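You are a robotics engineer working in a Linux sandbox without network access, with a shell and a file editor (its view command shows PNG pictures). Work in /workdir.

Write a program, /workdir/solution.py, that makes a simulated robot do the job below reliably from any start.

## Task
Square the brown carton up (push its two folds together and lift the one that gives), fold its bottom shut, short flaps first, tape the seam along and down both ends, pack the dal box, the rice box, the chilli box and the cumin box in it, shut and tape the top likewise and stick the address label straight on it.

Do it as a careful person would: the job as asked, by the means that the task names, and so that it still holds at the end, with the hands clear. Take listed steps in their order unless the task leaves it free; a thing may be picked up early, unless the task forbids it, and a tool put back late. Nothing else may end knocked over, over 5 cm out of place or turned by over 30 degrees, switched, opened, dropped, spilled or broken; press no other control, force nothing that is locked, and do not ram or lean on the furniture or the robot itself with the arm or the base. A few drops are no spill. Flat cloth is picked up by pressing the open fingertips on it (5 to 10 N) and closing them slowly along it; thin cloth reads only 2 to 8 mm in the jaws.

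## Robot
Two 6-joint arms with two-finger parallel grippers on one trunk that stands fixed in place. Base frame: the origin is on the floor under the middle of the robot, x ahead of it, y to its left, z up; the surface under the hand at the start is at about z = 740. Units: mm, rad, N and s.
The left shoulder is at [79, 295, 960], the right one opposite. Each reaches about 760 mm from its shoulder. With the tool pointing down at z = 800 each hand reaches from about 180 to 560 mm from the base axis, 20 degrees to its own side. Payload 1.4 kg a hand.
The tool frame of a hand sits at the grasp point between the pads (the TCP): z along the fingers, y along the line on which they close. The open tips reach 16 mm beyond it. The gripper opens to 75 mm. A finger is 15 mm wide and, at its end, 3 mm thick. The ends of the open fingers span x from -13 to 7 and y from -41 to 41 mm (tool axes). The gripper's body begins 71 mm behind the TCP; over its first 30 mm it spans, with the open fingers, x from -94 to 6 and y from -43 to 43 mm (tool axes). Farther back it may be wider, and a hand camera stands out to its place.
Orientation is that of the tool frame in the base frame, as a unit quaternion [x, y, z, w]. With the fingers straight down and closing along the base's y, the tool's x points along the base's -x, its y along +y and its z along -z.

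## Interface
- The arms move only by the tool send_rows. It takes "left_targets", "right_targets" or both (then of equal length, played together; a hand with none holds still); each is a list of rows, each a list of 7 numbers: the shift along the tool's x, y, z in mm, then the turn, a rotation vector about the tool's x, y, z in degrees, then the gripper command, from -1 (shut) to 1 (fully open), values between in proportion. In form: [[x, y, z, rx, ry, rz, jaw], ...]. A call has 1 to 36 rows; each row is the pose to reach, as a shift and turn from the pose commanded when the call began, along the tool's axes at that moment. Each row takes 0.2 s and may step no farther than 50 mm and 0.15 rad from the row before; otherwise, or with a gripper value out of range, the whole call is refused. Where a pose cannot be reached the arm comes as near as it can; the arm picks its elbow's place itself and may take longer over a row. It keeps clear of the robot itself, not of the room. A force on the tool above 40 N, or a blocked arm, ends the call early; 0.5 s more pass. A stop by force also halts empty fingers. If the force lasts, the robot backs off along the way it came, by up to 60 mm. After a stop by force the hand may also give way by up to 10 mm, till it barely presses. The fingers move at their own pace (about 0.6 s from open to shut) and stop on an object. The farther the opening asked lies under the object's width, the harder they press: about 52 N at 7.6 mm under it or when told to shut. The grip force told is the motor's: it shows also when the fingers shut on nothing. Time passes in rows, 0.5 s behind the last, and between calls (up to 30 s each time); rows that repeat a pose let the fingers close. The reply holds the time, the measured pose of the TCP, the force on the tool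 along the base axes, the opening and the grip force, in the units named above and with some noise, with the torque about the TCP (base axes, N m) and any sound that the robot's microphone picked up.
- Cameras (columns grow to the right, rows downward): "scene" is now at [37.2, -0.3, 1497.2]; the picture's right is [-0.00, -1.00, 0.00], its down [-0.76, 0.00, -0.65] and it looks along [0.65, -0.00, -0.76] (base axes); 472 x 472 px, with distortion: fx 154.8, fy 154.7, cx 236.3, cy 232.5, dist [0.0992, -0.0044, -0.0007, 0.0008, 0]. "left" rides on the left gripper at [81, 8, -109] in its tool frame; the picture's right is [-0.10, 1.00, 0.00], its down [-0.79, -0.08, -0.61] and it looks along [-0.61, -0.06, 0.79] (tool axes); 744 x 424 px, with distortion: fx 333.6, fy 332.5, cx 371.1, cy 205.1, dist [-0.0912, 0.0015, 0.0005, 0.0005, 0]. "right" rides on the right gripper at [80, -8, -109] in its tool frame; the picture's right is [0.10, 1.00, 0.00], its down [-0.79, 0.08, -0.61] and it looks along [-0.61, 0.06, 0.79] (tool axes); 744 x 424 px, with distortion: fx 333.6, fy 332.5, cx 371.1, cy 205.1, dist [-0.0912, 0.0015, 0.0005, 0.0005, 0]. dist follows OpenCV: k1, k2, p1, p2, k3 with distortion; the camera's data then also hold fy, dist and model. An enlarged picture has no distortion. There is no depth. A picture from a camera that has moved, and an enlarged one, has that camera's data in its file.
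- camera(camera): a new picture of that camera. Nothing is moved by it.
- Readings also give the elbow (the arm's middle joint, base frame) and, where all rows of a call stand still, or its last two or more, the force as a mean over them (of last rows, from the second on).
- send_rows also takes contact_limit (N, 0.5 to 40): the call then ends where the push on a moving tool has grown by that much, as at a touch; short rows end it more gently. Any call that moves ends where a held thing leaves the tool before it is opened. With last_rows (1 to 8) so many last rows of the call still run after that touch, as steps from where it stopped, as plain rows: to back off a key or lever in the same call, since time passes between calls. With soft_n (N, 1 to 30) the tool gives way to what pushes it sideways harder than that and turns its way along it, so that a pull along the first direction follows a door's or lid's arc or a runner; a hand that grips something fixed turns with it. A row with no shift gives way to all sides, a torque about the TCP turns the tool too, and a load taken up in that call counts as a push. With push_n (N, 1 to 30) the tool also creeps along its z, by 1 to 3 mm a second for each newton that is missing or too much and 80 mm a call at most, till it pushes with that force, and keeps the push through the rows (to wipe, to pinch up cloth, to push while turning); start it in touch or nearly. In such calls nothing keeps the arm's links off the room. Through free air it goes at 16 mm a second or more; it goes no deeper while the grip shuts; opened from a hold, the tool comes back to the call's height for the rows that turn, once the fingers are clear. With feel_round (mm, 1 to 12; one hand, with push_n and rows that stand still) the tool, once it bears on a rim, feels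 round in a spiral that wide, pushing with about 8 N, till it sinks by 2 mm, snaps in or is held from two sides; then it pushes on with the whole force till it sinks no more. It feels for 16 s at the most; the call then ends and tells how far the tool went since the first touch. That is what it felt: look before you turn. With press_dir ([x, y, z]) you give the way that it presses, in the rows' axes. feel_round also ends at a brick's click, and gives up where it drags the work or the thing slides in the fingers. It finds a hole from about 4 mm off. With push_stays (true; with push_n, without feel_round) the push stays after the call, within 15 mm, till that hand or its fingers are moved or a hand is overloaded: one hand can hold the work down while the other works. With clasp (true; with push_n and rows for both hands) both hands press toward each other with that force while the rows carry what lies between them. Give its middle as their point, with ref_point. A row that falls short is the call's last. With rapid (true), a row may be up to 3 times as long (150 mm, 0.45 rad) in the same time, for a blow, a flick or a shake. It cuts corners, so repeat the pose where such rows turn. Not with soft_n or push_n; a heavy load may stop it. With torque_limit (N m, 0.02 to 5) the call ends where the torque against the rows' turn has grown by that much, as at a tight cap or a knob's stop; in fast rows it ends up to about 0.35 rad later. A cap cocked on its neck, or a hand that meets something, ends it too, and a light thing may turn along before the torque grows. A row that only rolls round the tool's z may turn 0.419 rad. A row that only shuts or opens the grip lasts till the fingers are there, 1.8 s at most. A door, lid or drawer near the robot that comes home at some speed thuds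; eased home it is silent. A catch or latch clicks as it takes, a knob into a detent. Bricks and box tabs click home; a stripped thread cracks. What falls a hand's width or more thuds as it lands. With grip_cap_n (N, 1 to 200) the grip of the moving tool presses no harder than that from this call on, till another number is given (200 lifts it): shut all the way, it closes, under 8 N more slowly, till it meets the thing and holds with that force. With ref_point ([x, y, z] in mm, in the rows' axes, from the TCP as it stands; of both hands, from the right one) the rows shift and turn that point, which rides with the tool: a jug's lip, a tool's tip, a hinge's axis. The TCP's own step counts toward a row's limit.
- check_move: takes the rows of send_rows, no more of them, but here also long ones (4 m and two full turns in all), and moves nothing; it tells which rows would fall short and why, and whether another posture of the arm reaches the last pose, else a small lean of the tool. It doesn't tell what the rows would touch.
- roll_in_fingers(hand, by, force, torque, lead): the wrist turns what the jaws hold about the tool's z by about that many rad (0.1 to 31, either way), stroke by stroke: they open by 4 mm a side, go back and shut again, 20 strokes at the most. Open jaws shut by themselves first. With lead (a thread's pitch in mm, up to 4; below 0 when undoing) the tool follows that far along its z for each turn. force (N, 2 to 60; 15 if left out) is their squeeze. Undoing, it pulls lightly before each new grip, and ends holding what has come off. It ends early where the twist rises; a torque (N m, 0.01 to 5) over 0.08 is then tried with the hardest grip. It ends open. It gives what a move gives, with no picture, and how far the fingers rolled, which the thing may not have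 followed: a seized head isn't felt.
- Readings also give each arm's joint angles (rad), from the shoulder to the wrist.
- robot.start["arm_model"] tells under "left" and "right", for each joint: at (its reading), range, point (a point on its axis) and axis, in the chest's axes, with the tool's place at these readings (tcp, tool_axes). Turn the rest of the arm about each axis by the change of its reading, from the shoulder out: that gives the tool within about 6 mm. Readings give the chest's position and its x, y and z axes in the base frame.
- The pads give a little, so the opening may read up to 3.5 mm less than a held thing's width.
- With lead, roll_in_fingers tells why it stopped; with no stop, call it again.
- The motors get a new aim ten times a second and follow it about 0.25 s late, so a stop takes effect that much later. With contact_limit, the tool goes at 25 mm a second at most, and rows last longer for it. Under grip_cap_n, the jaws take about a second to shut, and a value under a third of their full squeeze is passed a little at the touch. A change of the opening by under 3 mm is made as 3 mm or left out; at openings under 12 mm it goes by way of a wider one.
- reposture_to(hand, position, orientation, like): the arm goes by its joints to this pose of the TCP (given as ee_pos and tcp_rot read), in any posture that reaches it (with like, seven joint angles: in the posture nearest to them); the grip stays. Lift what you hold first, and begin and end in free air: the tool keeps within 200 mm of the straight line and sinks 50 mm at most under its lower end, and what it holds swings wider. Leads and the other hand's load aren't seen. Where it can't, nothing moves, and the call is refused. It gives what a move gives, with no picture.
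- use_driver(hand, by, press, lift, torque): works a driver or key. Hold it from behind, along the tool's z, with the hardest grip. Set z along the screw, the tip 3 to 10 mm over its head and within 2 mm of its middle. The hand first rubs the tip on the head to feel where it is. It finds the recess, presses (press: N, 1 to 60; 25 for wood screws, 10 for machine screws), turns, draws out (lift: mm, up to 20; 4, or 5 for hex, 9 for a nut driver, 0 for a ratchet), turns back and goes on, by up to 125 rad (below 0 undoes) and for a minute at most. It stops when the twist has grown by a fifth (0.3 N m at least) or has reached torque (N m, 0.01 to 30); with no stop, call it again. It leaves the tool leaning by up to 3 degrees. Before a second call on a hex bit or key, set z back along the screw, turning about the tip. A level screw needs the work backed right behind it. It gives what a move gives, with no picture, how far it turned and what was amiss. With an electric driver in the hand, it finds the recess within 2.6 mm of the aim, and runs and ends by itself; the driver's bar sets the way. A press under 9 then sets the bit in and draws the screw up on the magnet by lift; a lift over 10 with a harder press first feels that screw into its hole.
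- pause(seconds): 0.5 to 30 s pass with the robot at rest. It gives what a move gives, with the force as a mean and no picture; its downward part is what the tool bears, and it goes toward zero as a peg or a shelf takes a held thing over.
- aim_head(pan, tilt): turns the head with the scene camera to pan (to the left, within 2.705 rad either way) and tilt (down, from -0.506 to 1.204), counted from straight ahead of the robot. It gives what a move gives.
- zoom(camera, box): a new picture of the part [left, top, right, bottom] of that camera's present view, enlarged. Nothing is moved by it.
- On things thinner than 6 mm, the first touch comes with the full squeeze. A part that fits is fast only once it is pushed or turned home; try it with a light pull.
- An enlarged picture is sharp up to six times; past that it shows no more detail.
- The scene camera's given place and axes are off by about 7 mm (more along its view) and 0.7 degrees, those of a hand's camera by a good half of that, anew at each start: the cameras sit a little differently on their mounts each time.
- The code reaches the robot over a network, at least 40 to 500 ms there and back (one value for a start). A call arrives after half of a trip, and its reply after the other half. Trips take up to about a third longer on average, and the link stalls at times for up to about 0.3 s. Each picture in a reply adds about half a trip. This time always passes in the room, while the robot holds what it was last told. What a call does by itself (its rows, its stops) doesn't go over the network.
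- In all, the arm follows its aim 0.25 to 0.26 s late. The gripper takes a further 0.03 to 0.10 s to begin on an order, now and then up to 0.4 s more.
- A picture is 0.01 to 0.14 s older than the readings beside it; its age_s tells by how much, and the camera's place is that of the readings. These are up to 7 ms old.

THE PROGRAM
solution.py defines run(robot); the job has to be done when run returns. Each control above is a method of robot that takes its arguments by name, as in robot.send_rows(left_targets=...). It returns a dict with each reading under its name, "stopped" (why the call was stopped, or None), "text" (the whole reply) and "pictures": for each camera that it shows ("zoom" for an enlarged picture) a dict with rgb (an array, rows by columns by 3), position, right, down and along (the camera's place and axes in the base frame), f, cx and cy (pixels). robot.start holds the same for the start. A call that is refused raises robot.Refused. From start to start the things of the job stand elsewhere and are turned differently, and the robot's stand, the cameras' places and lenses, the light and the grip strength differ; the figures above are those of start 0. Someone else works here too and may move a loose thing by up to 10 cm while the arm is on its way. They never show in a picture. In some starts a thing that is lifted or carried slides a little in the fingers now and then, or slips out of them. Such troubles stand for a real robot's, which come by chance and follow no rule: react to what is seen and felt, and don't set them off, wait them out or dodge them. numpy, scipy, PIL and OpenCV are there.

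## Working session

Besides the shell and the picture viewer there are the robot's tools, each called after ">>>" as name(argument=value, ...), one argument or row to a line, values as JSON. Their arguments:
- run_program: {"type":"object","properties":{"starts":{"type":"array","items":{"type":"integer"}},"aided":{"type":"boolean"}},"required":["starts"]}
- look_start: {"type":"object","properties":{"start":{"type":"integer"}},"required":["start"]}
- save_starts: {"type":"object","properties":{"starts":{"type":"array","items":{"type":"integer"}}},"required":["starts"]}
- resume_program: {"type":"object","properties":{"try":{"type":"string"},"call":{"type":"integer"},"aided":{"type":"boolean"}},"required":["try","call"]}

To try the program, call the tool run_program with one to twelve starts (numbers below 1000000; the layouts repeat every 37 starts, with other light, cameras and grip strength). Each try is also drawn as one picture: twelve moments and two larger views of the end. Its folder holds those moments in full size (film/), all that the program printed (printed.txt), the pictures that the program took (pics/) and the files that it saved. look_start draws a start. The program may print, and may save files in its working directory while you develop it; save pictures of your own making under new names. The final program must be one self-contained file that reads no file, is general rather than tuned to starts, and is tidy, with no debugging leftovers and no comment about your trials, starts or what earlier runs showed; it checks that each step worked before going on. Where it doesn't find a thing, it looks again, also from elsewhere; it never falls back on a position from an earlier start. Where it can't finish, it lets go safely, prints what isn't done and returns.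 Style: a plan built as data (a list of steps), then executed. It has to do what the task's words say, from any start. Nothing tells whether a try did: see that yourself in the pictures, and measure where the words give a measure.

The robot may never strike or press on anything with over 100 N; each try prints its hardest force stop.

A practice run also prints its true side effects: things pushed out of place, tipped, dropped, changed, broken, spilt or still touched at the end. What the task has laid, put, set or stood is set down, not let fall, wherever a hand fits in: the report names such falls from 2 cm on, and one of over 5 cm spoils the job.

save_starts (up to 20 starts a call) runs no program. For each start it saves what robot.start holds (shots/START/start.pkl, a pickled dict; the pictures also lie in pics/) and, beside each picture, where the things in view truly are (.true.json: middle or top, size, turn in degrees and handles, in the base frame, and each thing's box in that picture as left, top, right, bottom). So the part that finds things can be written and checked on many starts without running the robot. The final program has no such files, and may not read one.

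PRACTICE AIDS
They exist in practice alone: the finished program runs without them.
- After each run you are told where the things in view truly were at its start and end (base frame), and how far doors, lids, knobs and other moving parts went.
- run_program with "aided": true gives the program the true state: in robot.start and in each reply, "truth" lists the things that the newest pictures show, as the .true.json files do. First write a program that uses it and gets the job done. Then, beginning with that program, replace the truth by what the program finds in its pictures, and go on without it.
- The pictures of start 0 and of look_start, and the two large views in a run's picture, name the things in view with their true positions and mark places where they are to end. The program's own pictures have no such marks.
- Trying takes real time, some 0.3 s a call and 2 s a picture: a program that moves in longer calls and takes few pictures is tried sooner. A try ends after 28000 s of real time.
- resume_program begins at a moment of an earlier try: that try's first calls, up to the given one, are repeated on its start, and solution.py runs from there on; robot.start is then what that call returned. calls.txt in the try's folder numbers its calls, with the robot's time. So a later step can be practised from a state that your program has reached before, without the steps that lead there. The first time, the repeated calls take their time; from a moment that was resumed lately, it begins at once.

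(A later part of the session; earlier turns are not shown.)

```bash
cd /workdir && cat src/e_job.py
```

```text
# ---------------------------------------------------------------- the steps

class Roller:
    """Leads the roller of the held gun over the carton, and makes up for what the soft arm lags."""

    def __init__(self, rig, c, face):
        self.rig, self.c, self.face = rig, c, face
        self.trim = ROLLER_SAG * Z

    def at(self, *where, push=np.zeros(3)):
        return rolling(self.c, self.face, *(where + self.trim), push @ [self.c.e, self.c.f, Z])

    def fly(self, *stops):
        self.rig.move(*[self.at(*where) for where in stops], step=30, hold=1)

    def roll(self, *where, along=0, across=0, down=0, feel=False, tries=3):
        """Goes there, pushing one way. With feel, the wall that it pushes on corrects the carton's place."""
        push = np.array([along, across, -down])
        self.trim = np.where(push, ROLLER_SAG * Z, self.trim)
        for attempt in range(tries):
            self.rig.move(self.at(*where, push=push), step=7, hold=1)
            p, R = self.rig.pose('right')
            roller = p + R @ ROLLER[self.face]
            miss = np.array([*self.c.local(roller), roller[2]]) - where
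            if np.abs(miss[push == 0]).max() < 3.5 or attempt == tries - 1:
                break
            self.trim = self.trim - np.where(push, 0, np.clip(miss, -15, 15))
        if feel:
            self.c = self.c.moved(*np.clip(miss * (push != 0), -25, 25)[:2])


class Job:
    def __init__(self, robot):
        self.rig = Rig(robot)
        self.eyes = Eyes(self.rig)
        self.boxes = {}
        self.carton = self.joints = self.spot = self.flat_spot = None
        self.gun = self.gun_home = self.gun_park = self.label = None

    def look(self, shape):
        found = self.eyes.carton(self.carton, shape)
        self.carton, self.joints = found.place, found.joints
        return self.carton

    # -- making room

    def survey(self):
        rig, eyes = self.rig, self.eyes
        rig.move({h: eased(h, rig.pose(h)[0] + 40 * Z, rig.pose(h)[1]) for h in HANDS})
        rig.rest()
        eyes.calibrate()
        self.look('lying')
        self.gun = self.gun_home = eyes.gun(None)
        self.label = eyes.label(None)
        self.boxes = {name: eyes.box(name, None)[0] for name in BOXES}
        self.choose_spots()

    def choose_spots(self):
        """Where the carton is squared up and worked on, and where the gun lies meanwhile."""
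        edges, fixed = self.eyes.edges, self.eyes.fixed
        spots = [Place(60 + r * cos(a), r * sin(a), 87 + a) for a in range(-10, 21, 2) for r in range(340, 431, 10)]
        self.spot = spot = min(spots, key=lambda c: (
            5 * edges.lack(c, POINT, 125) + 5 * fixed.lack(c, POINT, 195) + edges.lack(c.moved(440), POINT, 20) / 2
            + 2 * abs(c.yaw - 94) + abs(np.hypot(c.x - 60, c.y) - 390) / 2))
        flats = [spot.moved(25 + s, t, turn) for s in range(-40, 101, 20) for t in range(-40, 41, 10) for turn in (-15, -10, -5, 0)]
        gun = Room(covered(self.gun, GUN_SHAPE))
        self.flat_spot = flat = min(flats, key=lambda c: (
            5 * edges.lack(c, patch(-300, 130, 0, 0), 90) + 5 * fixed.lack(c, FLAT_SHAPE, 25) + gun.lack(c, PRISING_ZONE, 10) / 2
            + c.distance(spot.moved(25)) / 2 + abs(c.yaw - spot.yaw)))
        work = Room(covered(spot, WORK_ZONE))
        parks = [Place(x, y, bearing([x - 60, y + 300]) + a)
                 for x in range(300, 521, 20) for y in range(-600, -299, 20) for a in (-100, -90, -80, -72, 72, 80, 90, 100)]
        self.gun_park = min(parks, key=lambda g: (
            5 * edges.lack(g, GUN_SHAPE, 5) + 5 * fixed.lack(g, GUN_SHAPE, 25) + work.lack(g, GUN_SHAPE, 0)
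            + abs(np.hypot(g.x - 60, g.y + 300) - 360) / 3))

    def clear_boxes(self):
        sweep = [covered(self.carton.toward(self.flat_spot, k), FLAT_SHAPE) for k in (0, 0.5, 1)]
        zone = Room(np.any(sweep + [covered(self.spot, WORK_ZONE), covered(self.flat_spot, PRISING_ZONE)], 0))
        for name in sorted(BOXES, key=lambda n: zone.lack(self.boxes[n], POINT, 500)):
            for attempt in range(4):
                if not zone.lack(self.boxes[name], box_shape(name), 0):
                    break
                try:
                    self.move_box(name, self.free_place(name, zone))
                    break
                except Slipped:
                    self.lost(name)
                    self.find_box(name)

    def free_place(self, name, zone):
        shape = box_shape(name)
        others = Room(np.any([self.eyes.edges.free < 0] + [covered(p, box_shape(n)) for n, p in self.boxes.items() if n != name], 0))
        places = [Place(x, y, yaw) for x in range(240, 741, 20) for y in range(100, 681, 20) for yaw in (0, 45, 90, 135)]
        cost = lambda p: (9 * self.eyes.fixed.lack(p, shape, 40) + 9 * others.lack(p, shape, 28) + 9 * zone.lack(p, shape, 12)
                          + max(0, abs(np.hypot(p.x - 60, p.y - 300) - 370) - 100) / 2
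                          + 4 * max(0, np.hypot(p.x - 60, p.y - 300) - 590) + p.distance(self.boxes[name]) / 20)
        handy = lambda p, grips: min(awkward(p, Box(name, *BOXES[name]), grip) for grip in grips)
        return min(sorted(places, key=cost)[:120], key=lambda p: cost(p) + 3 * handy(p, CARRYING_GRIPS) + min(handy(p, packing_grips(name)), 40))

    # -- the boxes

    def topple(self, hand, start, end):
        """Pushes a thing that has landed on end over, with a fingertip."""
        self.rig.swing(nudging(hand, start + 130 * Z), nudging(hand, start + 40 * Z))
        self.rig.move(nudging(hand, start), nudging(hand, end), step=9, hold=2)
        self.rig.move(nudging(hand, end + 130 * Z))
        self.rig.rest(hand)

    def lost(self, name):
        self.eyes.fallen.add(name)
        self.free_hand('left')

    def find_box(self, name):
        for attempt in range(3):
            at, box = self.eyes.box(name, self.boxes[name])
            self.boxes[name] = at
            if box.height < box.length:
                return at, box
            way = np.sign(self.eyes.edges.lack(at.moved(-90), POINT, 200) - self.eyes.edges.lack(at.moved(90), POINT, 200) + 0.1)
            self.topple('left', at.at(-65 * way, 0, TABLE + box.height - 12), at.at(35 * way, 0, TABLE + box.height - 12))
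        raise Trouble('could not lay the %s box down' % name)

    def take_box(self, name, grips, handicap):
        """Takes the box by the handiest of the grips. Returns the box as it lies and that grip."""
        rig = self.rig
        for attempt in range(5):
            at, box = self.find_box(name)
            grip = min(grips, key=lambda g: awkward(at, box, g) + handicap(box, g))
            rig.swing(on_box(at, box, grip, 130, 75), on_box(at, box, grip, 15, back=45), hold=3)
            seen, near = self.eyes.box_below(name, at)
            if seen and seen.distance(at) < 35 and abs(seen.yaw - at.yaw) < 20 and near.height < near.length:
                self.boxes[name] = seen
                rig.move(on_box(seen, near, grip, back=45), on_box(seen, near, grip), step=15, hold=2)
                rig.jaws('left', 0, hold=5, grip_cap_n=SQUEEZE[name])
                if BOXES[name][1] - 8 < rig.gap('left') < 70:
                    return near, grip
                rig.jaws('left', 75)
                rig.move(on_box(seen, near, grip, back=45))
            rig.move(on_box(at, box, grip, 130))
            rig.rest('left')
        raise Trouble('could not take the %s box' % name)

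    def set_box(self, box, grip, to):
        rig = self.rig
        rig.swing(on_box(to, box, grip, 100), on_box(to, box, grip, 25))
        rig.move(on_box(to, box, grip), step=10, hold=1)
        rig.jaws('left', 75)
        rig.move(on_box(to, box, grip, back=45), on_box(to, box, grip, 130))
        self.boxes[box.name] = to
        rig.rest('left')

    def move_box(self, name, to):
        way = lambda box, grip: min((awkward(p, box, grip), p) for p in (to, to.moved(turn=180)))
        box, grip = self.take_box(name, CARRYING_GRIPS, lambda box, grip: way(box, grip)[0])
        self.rig.move(on_box(self.boxes[name], box, grip, 100), step=25)
        self.set_box(box, grip, way(box, grip)[1])

    def pack(self, name):
        """Brings the box where it can be gripped for its slot, puts it in and sees that it is there."""
        grips, moves = packing_grips(name), 0
        for attempt in range(7):
            c = self.centre('open', FACE['top'] - 35)
            at, box = self.find_box(name)
            try:
                if moves < 2 and min(awkward(at, box, g) for g in grips) > 14:
                    self.move_box(name, self.free_place(name, Room(covered(c, patch(-240, 240, -190, 190)))))
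                    moves += 1
                    continue
                packed = self.put_in(*self.take_box(name, grips, lambda box, grip: 0))
            except Slipped:
                self.lost(name)
                packed = self.eyes.packed(name, c)
            self.rig.rest('left')
            if packed:
                del self.boxes[name]
                return
        raise Trouble('the %s box is not in the carton' % name)

    def put_in(self, box, grip):
        """The hand is wider than the box, so it goes down between the flaps before it goes aside to the box's row.

        Tells whether the box went in; if it meets something at every place tried, it is set back on the table."""
        rig, at = self.rig, self.boxes[box.name]
        rig.move(*[on_box(at, box, grip, lift) for lift in (60, 160, 255)], step=25)
        c, width = self.look('open'), rig.gap('left')
        over = lambda *how: over_slot(c, box, *how)
        rig.swing(over(250, 0.3, 0.65), over(200, 0.3, 0.65), hold=1)
        rig.move(over(160, 0.3, 0.65), over(110, 0.6, 0.95), step=15)
        for across, along in ((0.68, 1), (0.4, 0.9), (1, 1), (0.68, 1.15)):
            rig.move(over(95, across, along), over(42, across, along), step=12, hold=2)
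            grep(self, 'half')
            if rig.pose('left')[0][2] < rig.aim['left'].p[2] + 13:
                break
            rig.move(over(95, across, along), step=15)
        else:
            rig.move(over(160, 0.3, 0.65), over(250, 0.3, 0.65), step=20)
            rig.swing(on_box(at, box, grip, 255))
            self.set_box(box, grip, at)
            return False
        rig.move(over(25), over(0), step=8, hold=2)
        grep(self, 'in')
        rig.jaws('left', min(75, width + 11))
        rig.move(over(40), over(70), over(130, 0.5, 0.75), over(200, 0.3, 0.65), step=20)
        return True

    # -- the gun

    def find_gun(self):
        """A gun that has landed on its edge is pushed over, so that its hub comes up."""
        for attempt in range(4):
            self.gun = gun = self.eyes.gun(self.gun)
            if not self.eyes.gun_edge:
                return gun
            self.topple('right', *(gun.at(110, t * self.eyes.gun_edge, 828) for t in (-62, 35)))
        raise Trouble('could not lay the tape gun flat')

    def take_gun(self, taping):
        rig, eyes = self.rig, self.eyes
        over = lambda lift, *how, **more: on_gun(self.gun, taping, lift + eyes.gun_rise, *how, **more)
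        for attempt in range(3):
            rig.swing(over(170, gap=70), over(120), hold=3)
            self.gun = eyes.gun_below(self.gun, 12) or self.gun
            rig.move(over(70), step=25, hold=3)
            seen = eyes.gun_below(self.gun, 4)
            if seen:
                self.gun = seen
                rig.move(over(45), over(0), step=15, hold=2)
                rig.jaws('right', 0, grip_cap_n=200)
                if 15 < rig.gap('right') < 32:
                    rig.move(over(40, True), step=15)
                    return
                rig.jaws('right', 70)
            rig.move(over(130))
            rig.rest('right')
            self.find_gun()
        raise Trouble('could not take the tape gun')

    def lay_gun(self, place, taping):
        rig = self.rig
        try:
            rig.swing(on_gun(place, taping, 100, True), on_gun(place, taping, 30, True))
            rig.move(on_gun(place, taping, 0, True), on_gun(place, taping), step=10, hold=1)
        except Slipped:
            pass
        self.gun = place
        self.free_hand('right')

    def free_hand(self, hand):
        rig = self.rig
        rig.jaws(hand, 70)
        p, R = rig.pose(hand)
        rig.move({hand: eased(hand, p + max(30, (990 if self.carton.distance(Place(*p)) < 150 else 900) - p[2]) * Z, R)})
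        rig.rest(hand)

    def bring_gun(self, place):
        """Has the gun lie at the place, by way of its parking place if one grip can't do it."""
        for attempt in range(5):
            gun = self.find_gun()
            if gun.distance(place) < 25 and abs(wrap(gun.yaw - place.yaw)) < 8:
                return
            taping, to = max(((taping, to) for to in (place, self.gun_park) for taping in (False, True)),
                             key=lambda way: min(margin(on_gun(gun, way[0])), margin(on_gun(way[1], way[0])), 2))
            try:
                self.take_gun(taping)
                self.rig.move(on_gun(self.gun, taping, 100, True), step=25)
            except Slipped:
                self.free_hand('right')
                continue
            self.lay_gun(to, taping)
        raise Trouble('could not put the tape gun in its place')

    def park_gun(self):
        self.bring_gun(self.gun_park)

    def return_gun(self):
        self.bring_gun(self.gun_home)

    # -- squaring up

    def place_flat(self):
        """Drags the flat carton with a fingertip on each end."""
        rig, to = self.rig, self.flat_spot
        if Room(covered(self.find_gun(), GUN_SHAPE)).lack(to, PRISING_ZONE, 0):
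            self.park_gun()
        on = lambda c, z, force=0: {**pressing('left', c.at(60, 0, z), force), **pressing('right', c.at(-230, 0, z), force)}
        for attempt in range(3):
            c = self.look('lying')
            if c.distance(to) < 18 and abs(c.yaw - to.yaw) < 4:
                return
            rig.swing(on(c, 880), on(c, 775))
            rig.move(on(c, 753), on(c, 753, 6), step=8, hold=1)
            rig.move(*[on(c.toward(to, k), 753, 6) for k in (0.25, 0.5, 0.75, 1)], step=12, hold=2)
            rig.move(on(to, 765), on(to, 880), step=25)
            self.carton = to
            rig.rest()

    def prise(self, higher, hardest):
        """Pushes the folds together and lifts the right one. Tells whether it gave."""
        rig, c = self.rig, self.carton
        level = lambda z: prising(c, 0, dict.fromkeys(HANDS, z), out=17)
        span = lambda: np.linalg.norm(rig.tip('left') - rig.tip('right'))
        rig.swing(level(880), level(770))
        rig.move(level(736), step=12, hold=2)
        floor = {h: rig.tip(h)[2] for h in HANDS}
        floor['right'] += higher
        at = lambda angle: prising(c, angle, floor, np.interp(angle, [9, 15, 32, 42, 60, 90], [hardest, hardest - 3, 13, 6, 2, 1]))
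        rig.move(prising(c, 2, floor, 0, 15), prising(c, 2, floor, 3), prising(c, 2, floor, 10), step=6, hold=1)
< truncated lines 311-323 >
...ng(c, -40))})
        rig.move(*[overbending(c, a, force=np.interp(a, [101, 120], [0, 4])) for a in range(104, 135, 3)], hold=10)
        grep(self, 'bent')
        rig.move(*[overbending(c, a, 190) for a in range(135, 80, -5)], overbending(c, 80, 230))

    def square_up(self):
        for higher, hardest in ((0, 20), (-2, 24), (2, 24), (0, 28), (-4, 24), (4, 24)):
            self.place_flat()
            if self.prise(higher, hardest):
                self.overbend()
            self.rig.rest()
            self.look('lying')
            grep(self, 'raised %.0f' % self.joints[0])
            if self.joints[0] > 68:
                return
        raise Trouble('the folds did not give')

    # -- moving the carton

    def slide(self, z, line, to):
        """Takes the carton between two fingertips and slides it to another place. Standing on its flaps, it is lifted a little."""
        rig, c = self.rig, self.carton
        force, lift, turn = 4 + 1.5 * (len(BOXES) - len(self.boxes)), 12 * (z > 860), to.yaw - c.yaw
        on = lambda place, *how: squeezing(place, line + place.yaw - c.yaw, *how)
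        tips = lambda: np.array([*(rig.tip('left') + rig.tip('right'))[:2] / 2, bearing(rig.tip('left') - rig.tip('right'))])
        rig.move(on(c, z, 0, 25))
        rig.move(on(c, z), on(c, z, force), step=8, hold=1)
        wanted, aim = tips() + to - np.array(c), to
        rig.move(*[on(c.toward(to, k), z + lift, force) for k in np.linspace(0, 1, 3 + int(abs(turn) / 7))], step=15, hold=2)
        for attempt in range(3):
            lag = wrap(wanted - tips())
            grep(self, 'lag %s' % lag.round())
            if np.all(np.abs(lag) < [6, 6, 2]):
                break
            aim = Place(*(to + np.clip(aim + lag - to, -25, 25)))
            rig.move(on(aim, z + lift, force), step=10, hold=2)
        rig.move(on(to, z, force), on(to, z), on(to, z, 0, 25), step=10)
        self.carton = to
        return line + turn

    def centre(self, shape, z):
        """Brings the carton back to its spot if it has strayed."""
        c, aim = self.look(shape), self.spot
        for attempt in range(2):
            if c.distance(self.spot) < 25 and abs(c.yaw - self.spot.yaw) < 6:
                break
            self.rig.swing(squeezing(c, c.yaw, z + 70, out=70))
            line = self.slide(z, c.yaw, aim)
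            self.rig.move(squeezing(aim, line, z + 70, out=70))
            self.rig.rest()
            c = self.look(shape)
            aim = aim.moved(turn=np.clip(aim.yaw - c.yaw, -12, 12))
        return c

    def turn_round(self, side):
        rig, z = self.rig, FACE[side] - 35
        line = self.look(side).yaw
        rig.swing(squeezing(self.carton, line, z + 60, out=70))
        for yaw, normal in ((135, 0), (225, 90), (180 + self.spot.yaw, 180)):
            c = self.look(side)
            rig.move(*[squeezing(c, a, z, out=30) for a in np.linspace(line, c.yaw - normal, 10)])
            line = self.slide(z, c.yaw - normal, self.spot._replace(yaw=yaw))
        self.carton = self.spot
        rig.move(squeezing(self.carton, line, z + 60, out=70))
        rig.rest()

    def roll_over(self, force, heights, first, last):
        """Takes the carton between both hands, rolls it about its long axis and sets it down on its spot."""
        rig, c, spot = self.rig, self.carton, self.spot
        low, high, end = heights
        hold = lambda *how, **more: clasping(*how, loose=last < 150, **more)
        rig.swing(hold(c, low + 70, first, out=60))
        rig.move(hold(c, low, first, out=25))
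        rig.move(hold(c, low, first), hold(c, low, first, force), step=8, hold=1)
        grep(self, 'clasped')
        rig.move(hold(spot, high, first, force), step=10, hold=1)
        rig.move(*[hold(spot, high, a, force) for a in range(first, last + 1, 5)], hold=1)
        grep(self, 'rolled')
        rig.move(hold(spot, end - 5, last, force, weight=0), step=8, hold=1)
        grep(self, 'down')
        rig.move(hold(spot, end, last), hold(spot, end, last, out=25), step=8)
        rig.move(hold(spot, end + 90, last - 25, out=70))
        self.carton = spot
        rig.rest()

    def stand_up(self):
        self.centre('lying', 829)
        self.roll_over(8, (829, 920, 877), 25, 115)
        for attempt in range(3):
            c = self.look('stand')
            grep(self, 'shear %.0f' % self.joints[4])
            if abs(self.joints[4]) < 11 and c.distance(self.spot) < 25 and abs(c.yaw - self.spot.yaw) < 9:
                return
            self.roll_over(8, (877, 890, 877), 115, 115)

    def flip(self):
        self.centre('bottom', 855)
        self.roll_over(10, (855, 908, 814), 8, 188)

    # -- the flaps

    def spread_long(self, z, angle):
        """Bends the long flaps outward; they bar the way of the short ones if they lean in."""
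        rig, c = self.rig, self.carton
        rig.swing(spreading(c, z + 100, -20, 110), spreading(c, z + 70, -20))
        rig.move(spreading(c, z, -20), step=15)
        rig.move(*[spreading(c, z, a, force=4) for a in (0, angle / 2, angle)], step=10, hold=10)
        grep(self, 'spread')
        rig.move(spreading(c, z, -10), spreading(c, z + 70, -20), spreading(c, z + 100, -20, 110), step=25)
        rig.rest()

    def fold_short(self, side):
        """At the bottom the flaps are overbent and stay. At the top the boxes are in the way of that, so a hand keeps them down."""
        rig, z = self.rig, FACE[side]
        most, t = (160, 0) if side == 'bottom' else (105, -20)
        on = lambda *how, **more: on_short_flaps(self.carton, *how, t=t, **more)
        fold = lambda first, last: rig.move(*[on(z, a, force=min(a / 5, 4)) for a in range(first, last + 1, 5)], step=15, hold=1)
        off = lambda *hands: rig.move(*[on(z, a, 10, hands=hands) for a in range(most - 10, 39, -10)], on(z + 20, 20, 70, hands=hands), step=20)
        for attempt in range(4):
            c = self.look('stand') if side == 'bottom' else self.centre('open', z - 40)
            rig.swing(on(z + 30, 0, 70), on(z, 0, 25))
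            fold(0, 40)
            grep(self, 'span %.0f' % np.linalg.norm(rig.tip('left') - rig.tip('right')))
            if np.linalg.norm(rig.tip('left') - rig.tip('right')) < 215:
                break
            rig.move(on(z, 0, 25), on(z + 30, 0, 70), step=20)
            self.spread_long(z, 20 + 8 * attempt)
        else:
            raise Trouble('the short flaps did not fold')
        fold(45, most)
        rig.pause(12)
        grep(self, 'short')
        if side == 'bottom':
            off(*HANDS)
            rig.rest()
        else:
            off('right')
            rig.swing(bridging(c, z, 80, back=220), bridging(c, z, 80, back=100), bridging(c, z, 70, back=55))
            rig.move(bridging(c, z, 0, 3, 55), bridging(c, z, 0, 3), bridging(c, z, -15, 15), step=8, hold=1)
            grep(self, 'bridge', True)
            off('left')

    def fold_long(self, side):
        """Creases one long flap after the other, while the other hand backs the carton up."""
        rig, z = self.rig, FACE[side]
        c = self.look('bottom ajar') if side == 'bottom' else self.carton
        near = lambda *how, s=0: on_near_flap(c.moved(s), z, *how)
        far = lambda *how, s=0: on_far_flap(c.moved(s), z, *how)
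        push = lambda angle: np.interp(angle, [0, 12, 65, 95], [0, 7.5, 7.5, 12])
        level = lambda angle: push(angle) * np.interp(angle, [40, 85], [1, 0])
        lever = lambda angle: np.interp(angle, [50, 90], [64, 56])

        def fold(stops):
            rig.move(*stops, step=12, hold=15)
            grep(self, 'long', True)

        def reach_behind():
            rig.swing(far(0, 85, 0, 25, s=-160), far(0, 45, 0, 25, s=-120))
            rig.move(far(0, 45, 0, 24, s=-60), far(0, 45, 0, 22, s=-10), far(0, 45, 0, 8), step=25, hold=1)

        rig.swing(near(0, 125, 0, 50, s=80), near(0, 64, 0, 12, s=40 * (side == 'top')))
        if side == 'top':
            rig.move(*[near(a, 70, 1.2 * push(a), s=40) for a in range(0, 71, 5)], step=12, hold=3)
            grep(self, 'near', True)
            fold([{**near(a, 66, 9, s=40), **bridging(c, z, lift, force, back)}
                  for a, lift, force, back in ((72, -8, 8, 0), (76, 0, 6, 45), (82, 5, 4, 90), (90, 15, 0, 130), (95, 80, 0, 220))])
            reach_behind()
        else:
            reach_behind()
            fold([{**near(a, lever(a), push(a)), **far(0, 43, level(a))} for a in range(0, 96, 5)])
        rig.move(near(80, 56, 0, 5), near(45, 56, 0, 12), near(0, 20, 0, 20), near(0, -16, 0, 15), step=20)
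        fold([{**near(0, -16, level(a)), **far(a, lever(a), push(a))} for a in range(0, 96, 5)])
        rig.move(near(0, -10, 0, 25), near(0, 80, 0, 50, s=60))
        self.press_flaps(z, -16)
        rig.move(far(90, 56, 0, 10), far(80, 56, 0, 50, s=-120))
        rig.rest('right')
        grep(self, 'shut', True)
        if not z - 14 < rig.tip('left')[2] < z + 24:
            raise Trouble('the long flaps are not down')

    def press_flaps(self, z, t):
        """The left fingers come down on both long flaps, beginning that far from the seam, and stay there."""
        c = self.carton
        self.rig.swing(holding(c, z + 120, 0, s=110, t=t), holding(c, z + 72, 0, t=t))
        self.rig.move(holding(c, z + 35, 4, t=t), holding(c, z, 9, t=t / 2), holding(c, z, 14), holding(c, z, 22), step=8, hold=1)
        grep(self, 'held')

    # -- taping

    def hold_down(self, side):
        self.centre(side, FACE[side] - 35)
        self.press_flaps(FACE[side], 0)

    def tape(self, side, up_to):
        """Tapes the right end and the seam from there up to that point, which the left hand holds down till it is seen."""
        rig, z = self.rig, FACE[side]
        for attempt in range(5):
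            self.park_gun()
            try:
                self.take_gun(True)
                self.roll_tape(side)
                self.lay_gun(self.gun_park, True)
            except Slipped:
                self.free_hand('right')
            bare = self.eyes.bare_seam(self.look(side), side)
            grep(self, 'bare %s' % bare[[0, -1]] if np.any(bare < up_to) else 'taped')
            if not np.any(bare < up_to):
                rig.move(holding(self.carton, z + 10, 0), holding(self.carton, z + 70, 0, s=130), step=20)
                rig.rest('left')
                self.park_gun()
                return
        raise Trouble('the tape did not stick')

    def roll_tape(self, side):
        """The stroke runs the way that the roller pays the tape out, which depends on how the gun lay."""
        rig, top = self.rig, FACE[side]
        gun = Roller(rig, self.look(side), self.eyes.gun_face)
        end, near, crest = -END - ROLLER_RADIUS, -HALF - ROLLER_SIDE, top + ROLLER_RADIUS
        rig.move({**on_gun(self.gun, True, 190, True), **holding(gun.c, top, 22)}, step=30)
        rig.swing(gun.at(-230, 0, top + 70))
        gun.fly((-80, -30, top + 70), (-15, near - 32, top + 65))
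        gun.fly((-15, near - 32, top - 30))
        gun.roll(-15, near, top - 30, across=2.5, feel=True, tries=1)
        grep(self, 'side')
        gun.fly((-15, near - 25, top - 28), (-15, near - 25, top + 50), (-80, -30, top + 50), (end - 35, 0, top + 45))
        if gun.face > 0:
            gun.fly((end - 30, 0, top - 58))
            rig.move(holding(gun.c, top, 22, 2))
            gun.roll(end, 0, top - 58, along=6)
            grep(self, 'wall')
            gun.roll(end, 0, top - 8, along=6, feel=True)
            grep(self, 'wall', True)
            gun.roll(end, 0, crest + 4, along=2)
            rig.move(holding(gun.c, top, 16))
            gun.roll(-117, 0, crest + 4)
            gun.roll(-117, 0, crest, down=7)
            grep(self, 'top')
            gun.roll(14, 0, crest, down=7)
            grep(self, 'mid')
            gun.fly((10, 0, top + 25), (0, 0, top + 110))
        else:
            gun.fly((end - 30, 0, top - 15))
            gun.roll(end, 0, top - 15, along=2, feel=True)
            gun.fly((end - 20, 0, top - 15), (end - 20, 0, top + 45), (14, 0, top + 45))
            gun.roll(14, 0, crest, down=7)
            grep(self, 'mid')
            gun.roll(-119, 0, crest, down=7)
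            grep(self, 'top')
            gun.fly((-119, 0, top + 25), (end - 22, 0, top + 25))
            gun.roll(end - 15, 0, top - 10)
            rig.move(holding(gun.c, top, 22, 2))
            gun.roll(end, 0, top - 10, along=6)
            grep(self, 'wall')
            gun.roll(end, 0, top - 60, along=6)
            grep(self, 'wall', True)
            gun.fly((end - 15, 0, top - 55), (end - 90, 0, top - 20))
        gun.fly((-230, 0, top + 70))

    # -- the label

    def stick_label(self):
        rig, top = self.rig, FACE['top']
        to = self.look('top').moved(t=-42)
        self.label = label = self.eyes.label(self.label)
        rig.swing(on_label(label, -110, 880, 30), on_label(label, -85, 822), hold=1)
        rig.move(on_label(label, -35, 812), step=12, hold=1)
        rig.jaws('right', 0)
        rig.move(on_label(label, -50, 830), on_label(label, -70, 890), step=8)
        rig.move(on_label(label, -80, top + 110))
        rig.swing(on_label(to, -27, top + 105, dip=32), hold=2)
        rig.move(on_label(to, -27, top + 4, dip=32), step=8, hold=2)
        rig.swing(pressing('left', to.at(60, 0, top + 70)), pressing('left', to.at(25, 0, top + 15)))
        rig.move(pressing('left', to.at(25, 0, top), 5), step=8, hold=2)
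        rig.jaws('right', 12)
        rig.move(on_label(to, -70, top + 10, dip=32), step=8)
        rig.move(on_label(to, -130, top + 90, dip=32))
        rig.rest('right')
        for s in (40, 14, -14, -40):
            rig.move(*[pressing('left', to.at(s, t, top + z), force) for t in (-22, 22) for z, force in ((12, 0), (0, 6), (0, 6), (12, 0))], step=20)
        rig.move(pressing('left', to.at(60, 0, top + 70)))
        rig.rest('left')


# ---------------------------------------------------------------- the plan

def shut(side):
    return [('fold the short flaps of the ' + side, Job.fold_short, side),
            ('fold the long flaps of the ' + side, Job.fold_long, side),
            ('tape one end and half the seam of the ' + side, Job.tape, side, 0),
            ('turn the carton round', Job.turn_round, side),
            ('hold the flaps of the %s down' % side, Job.hold_down, side),
            ('tape the other end and half of the ' + side, Job.tape, side, 20)]


PLAN = [('find the things', Job.survey),
        ('make room', Job.clear_boxes),
        ('square the carton up', Job.square_up),
        ('lay the tape gun ready', Job.park_gun),
        ('stand the carton bottom up', Job.stand_up),
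        *shut('bottom'),
        ('turn the carton over', Job.flip),
        *[('pack the %s box' % name, Job.pack, name) for name in BOXES],
        *shut('top'),
        ('stick the label on', Job.stick_label),
        ('put the tape gun back', Job.return_gun)]
```

```bash
cd /workdir && cat src/d_poses.py && sed -n 308,326p src/e_job.py
```

```text
# ---------------------------------------------------------------- how the hands meet the things

ROLLER = {1: np.array([196.0, 33, -6]), -1: np.array([203.0, -33, -6])}  # in the tool's axes, by the gun's face
ROLLER_RADIUS, ROLLER_SIDE, ROLLER_SAG = 12, 31, 8
GUN_MIDDLE, GUN_WEIGHT = np.array([70.0, 0, -6]), 3.8


def eased(hand, p, R, point=(0, 0, 0), room=0):
    """Goal with the point of the tool at p, tilted outward as far as the wrist needs, also to draw back by room."""
    across = heading(bearing(p - arm_base(hand)) - 90)
    goals = [Goal(p - tilted @ point, tilted) for tilted in (rot(across, a) @ R for a in range(0, 70, 3))]
    return next((g for g in goals if all(solve(hand, g.p - d * g.R[:, 2], g.R)[1] > 3 for d in {0, room})), goals[0])


def margin(goals):
    return min(solve(h, g.p, g.R)[1] for h, g in goals.items())


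def on_gun(place, taping, lift=0, held=False, gap=None):
    """The right hand on the handle of the lying gun; for taping its camera faces the roller."""
    R = tool(-Z, place.e if taping else -place.e)
    p, R, _ = eased('right', place.at(0 if taping else -25, 0, 763 + lift), R)
    return {'right': loaded('right', p, R, [(held * GUN_WEIGHT * Z, place.at(GUN_MIDDLE[0], 0, p[2]))], gap)}


def rolling(c, face, s, t, z, force=(0, 0, 0)):
    """The gun with its roller at (s, t, z) of the carton: upright, or level if it lay with its plate up (face -1)."""
    R = tool(c.f, heading(c.yaw, 87 if face > 0 else 34) * [-face, -face, 1])
    at = c.at(s, t, z)
    p = at - R @ ROLLER[face]
    return {'right': loaded('right', p, R, [(GUN_WEIGHT * Z, p + R @ GUN_MIDDLE), (np.array(force), at)])}


def holding(c, z, down, back=0, s=55, t=0):
    """The left fingers flat on both long flaps."""
    R = tool(heading(c.yaw + 189, 20))
    tip = c.at(s, t, z + 2)
    return {'left': loaded('left', tip - R @ [7, 0, 16], R, [(-down * Z - back * c.e, tip)], 70)}


def squeezing(c, line, z, force=0, out=0):
    """Both fingertips on opposite walls, on the line through the middle with that bearing."""
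    along = np.abs(c.local(c.at() + heading(line)))
    radius = 1 / max(along / [END, HALF]) + out
    goals = {}
    for h, s in SIDE.items():
        tip = c.at(0, 0, z) + s * radius * heading(line)
        arm = bearing(tip - arm_base(h))
        aim = arm - s * np.clip(s * wrap(arm - line - 90 - 90 * s), np.interp(tip[0], [300, 380], [10, -50]), 50)
        goals[h] = touch(h, tip, tool(heading(aim, np.interp(z, [810, 890], [43, 30]))), -s * force * heading(line), 0)
    return goals


def clasping(c, z, roll, force=0, out=0, weight=0.5, loose=False):
    """The carton on a spit: the shut left fingers as a pivot, the open right ones to drive it.

    The wrists need a slant. A loose carton would shear with a slant across the open fingers, so for it that turns downward."""
    goals = {}
    for h, s in SIDE.items():
        tip = c.at(s * (END + out), 0, z)
        for slant in np.arange(0.1, 0.6, 0.01):
            aside = slant * rot(c.e, np.interp(roll, [25, 115], [38, 96])) @ c.f if loose else slant * c.f - 0.08 * Z
            axis = unit(aside - s * c.e)
            R = tool(axis, rot(c.e, roll) @ c.f) if loose else rot(axis, -s * roll) @ tool(axis, c.f)
            if solve(h, tip - R @ FINGERTIP, R)[1] > 7:
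                break
        goals[h] = touch(h, tip, R, -s * force * c.e + weight * Z * (force > 0), 0 if s > 0 else 64 if loose else 50)
    return goals


def on_short_flaps(c, z, angle, off=0, force=0, hands=HANDS, t=0):
    """A fingertip on the outside of each short flap, which is folded by that angle."""
    goals = {}
    for h in hands:
        s = SIDE[h]
        up, outside = cos(angle) * Z - s * sin(angle) * c.e, sin(angle) * Z + s * cos(angle) * c.e
        R = tool(heading(c.yaw + 90 + 107 * s, np.interp(angle, [0, 60, 90, 150], [12, 15, 25, 65])))
        goals[h] = touch(h, c.at(118 * s, t, z) + 60 * up + (6 + off) * outside, R, -force * outside, 0)
    return goals


def spreading(c, z, angle, s=15, force=0):
    """A fingertip on the inside of each long flap, which leans out by that angle."""
    goals = {}
    for h, side in SIDE.items():
        tip = c.at(s * side, -side * (77 + 68 * sin(angle)), z + 68 * cos(angle))
        goals[h] = touch(h, tip, tool(heading(c.yaw - 90 - 50 * side, 56)), -side * force * c.f, 0)
    return goals


def on_near_flap(c, z, angle, lever, force=0, off=0):
    """The left fingertips on the outside of the near long flap."""
    up, outside = cos(angle) * Z + sin(angle) * c.f, sin(angle) * Z - cos(angle) * c.f
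    R = tool(heading(c.yaw + 225, np.interp(angle, [0, 90], [15, 45])))
    return {'left': touch('left', c.at(-28, -83, z) + lever * up + (8 + off) * outside, R, -force * outside, 0)}


def on_far_flap(c, z, angle, lever, force=0, off=0):
    """The flat of the right fingers behind the far long flap, slanting toward it as far as the wrist allows."""
    up, outside = cos(angle) * Z - sin(angle) * c.f, sin(angle) * Z + cos(angle) * c.f
    tip = c.at(-12, 83, z) + lever * up + (11 + off) * outside
    for slant in np.arange(0.22, -0.4, -0.02):
        R = tool(c.e - slant * outside + 0.15 * sin(angle) * c.f - 0.05 * Z, -outside)
        if solve('right', tip - R @ FINGERTIP, R)[1] > 4 + force / 2:
            break
    return {'right': touch('right', tip, R, -force * outside, 0)}


def bridging(c, z, lift=0, force=0, back=0, brace=0):
    """The back edge of the right fingers, level, across both short flaps."""
    R = tool(heading(c.yaw + 7 - back / 15, 53 - lift / 12 - back / 12), Z)
    p = c.at(55 - back, 30, z + lift + back / 10) - R @ [-6, 0, 16]
    return {'right': loaded('right', p, R, [(-force * Z - brace * c.f, c.at(20, 25, z))], 0)}


def prising(c, angle, floor, force=0, out=0):
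    """A fingertip on each fold of the flat carton, the right one raised with its wall by that angle."""
    give = np.interp(angle, [15, 100], [0, 10])
    tips = {'left': c.at(121 - give + out, 0, floor['left'] + np.interp(angle, [40, 80], [0, 8])),
            'right': c.at(-120 - give - 170 * cos(angle) - out, 0, floor['right'] + 170 * sin(angle))}
    push = force * unit(tips['left'] - tips['right'])
    down = np.interp(angle, [30, 50], [3, 0]) * (force > 0)
    return {'left': touch('left', tips['left'], leaning(c, -np.interp(angle, [15, 80], [40, 50])), -push * [1, 1, 0] - down * Z, 0),
            'right': touch('right', tips['right'], leaning(c, np.interp(angle, [2, 60], [35, 50])), push, 0)}


def leaning(c, angle):
    return tool(sin(angle) * c.e + cos(angle) * heading(c.yaw - 90, 75), -c.f)


def overbending(c, angle, radius=168, force=0):
    """The right fingertip on the raised fold, past the upright."""
    tip = c.at(-130 - radius * cos(angle), 0, TABLE + 4 + radius * sin(angle))
    return {'right': touch('right', tip, leaning(c, np.interp(angle, [101, 135], [50, 25])), -force * Z, 0)}


SQUEEZE = {'dal': 36, 'rice': 36, 'chilli': 14, 'cumin': 14}
Grip = namedtuple('Grip', 'turn shift lean')
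SLOTS = {'dal': (62, 39, -20, 15), 'rice': (62, -39, -20, 15), 'chilli': (-73, 40, 26, -22), 'cumin': (-73, -40, 26, -22)}


CARRYING_GRIPS = [Grip(turn, 0, lean) for lean in (0, 12, 24) for turn in (0, 180)]


def packing_grips(name):
    return [Grip(turn, *SLOTS[name][2:]) for turn in (0, 180)]


def gripping(place, grip):
    along = heading(place.yaw + grip.turn)
    return tool(sin(grip.lean) * along - cos(grip.lean) * Z, along)


def on_box(place, box, grip, lift=0, gap=None, back=0):
    """The left fingers across a box, shifted and leaning along it, and drawn back along themselves."""
    R, half = gripping(place, grip), box.height / 2
    middle = R.T @ (-grip.shift * heading(place.yaw + grip.turn) - (half - 13) * Z)
    p, R, _ = eased('left', place.at(z=TABLE + half + lift), R, middle, 45 * (lift < 20))
    return {'left': Goal(p - back * R[:, 2], R, gap)}


def over_slot(c, box, lift, across=1, along=1):
    """The left hand with a box over its place in the carton, or that part of the way there from the carton's middle."""
    s, t, shift, lean = SLOTS[box.name]
    return on_box(c.moved(s * along, t * across), box, Grip(0, shift, lean), lift + 8)


def peering(p):
    """The left hand's camera at p, with what lies under it in view beyond the fingers."""
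    arm = bearing(p - arm_base('left'))
    R = tool(heading(arm, 60) + 0.35 * heading(arm + 90), heading(arm + 90) - 0.2 * heading(arm))
    return {'left': eased('left', p, R, (81, 8, -109))._replace(gap=75)}


def awkward(place, box, grip):
    """By how many degrees the left hand has to depart from that grip on the box, or more where it can't reach."""
    goals = on_box(place, box, grip)
    slant = np.degrees(np.arccos(0.9999 * goals['left'].R[:, 2] @ gripping(place, grip)[:, 2]))
    return slant + grip.lean / 10 + 5 * max(0, 3 - margin(goals)) + 5 * max(0, 3 - margin(on_box(place, box, grip, 130)))


def on_label(place, s, z, gap=None, dip=20):
    """The right fingers above and below the label's end, their tips at s along it."""
    return {'right': touch('right', place.at(s, 0, z), tool(heading(place.yaw, dip), -place.f), gap=gap)}


def nudging(hand, tip):
    """Shut fingers that point steeply down."""
    return {hand: eased(hand, tip, tool(-Z, heading(bearing(tip - arm_base(hand)))), FINGERTIP)._replace(gap=0)}


def pressing(hand, tip, force=0):
    """A shut fingertip from above."""
    return {hand: touch(hand, tip, tool(heading(bearing(tip - arm_base(hand)), 55)), -force * Z, 0)}
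        floor['right'] += higher
        at = lambda angle: prising(c, angle, floor, np.interp(angle, [9, 15, 32, 42, 60, 90], [hardest, hardest - 3, 13, 6, 2, 1]))
        rig.move(prising(c, 2, floor, 0, 15), prising(c, 2, floor, 3), prising(c, 2, floor, 10), step=6, hold=1)
        flat = span()
        rig.move(*map(at, range(2, 33, 3)), step=12, hold=2)
        grep(self, 'p32 %.0f' % (flat - span()))
        if span() > flat - 9 and self.joints[0] < 12:
            rig.move(*map(at, range(29, 4, -6)), prising(c, 5, floor), prising(c, 5, floor, 0, 30), level(880), step=15)
            return False
        rig.move(*map(at, range(35, 102, 3)), hold=1)
        return True

    def overbend(self):
        """Takes the walls well past the upright, so that they spring back to it."""
        rig, c = self.rig, self.carton
        rig.move({'left': touch('left', c.at(170, 0, 770), leaning(c, -50))}, {'left': touch('left', c.at(260, 0, 900), leaning(c, -40))})
        rig.move(*[overbending(c, a, force=np.interp(a, [101, 120], [0, 4])) for a in range(104, 135, 3)], hold=10)
        grep(self, 'bent')
        rig.move(*[overbending(c, a, 190) for a in range(135, 80, -5)], overbending(c, 80, 230))
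```

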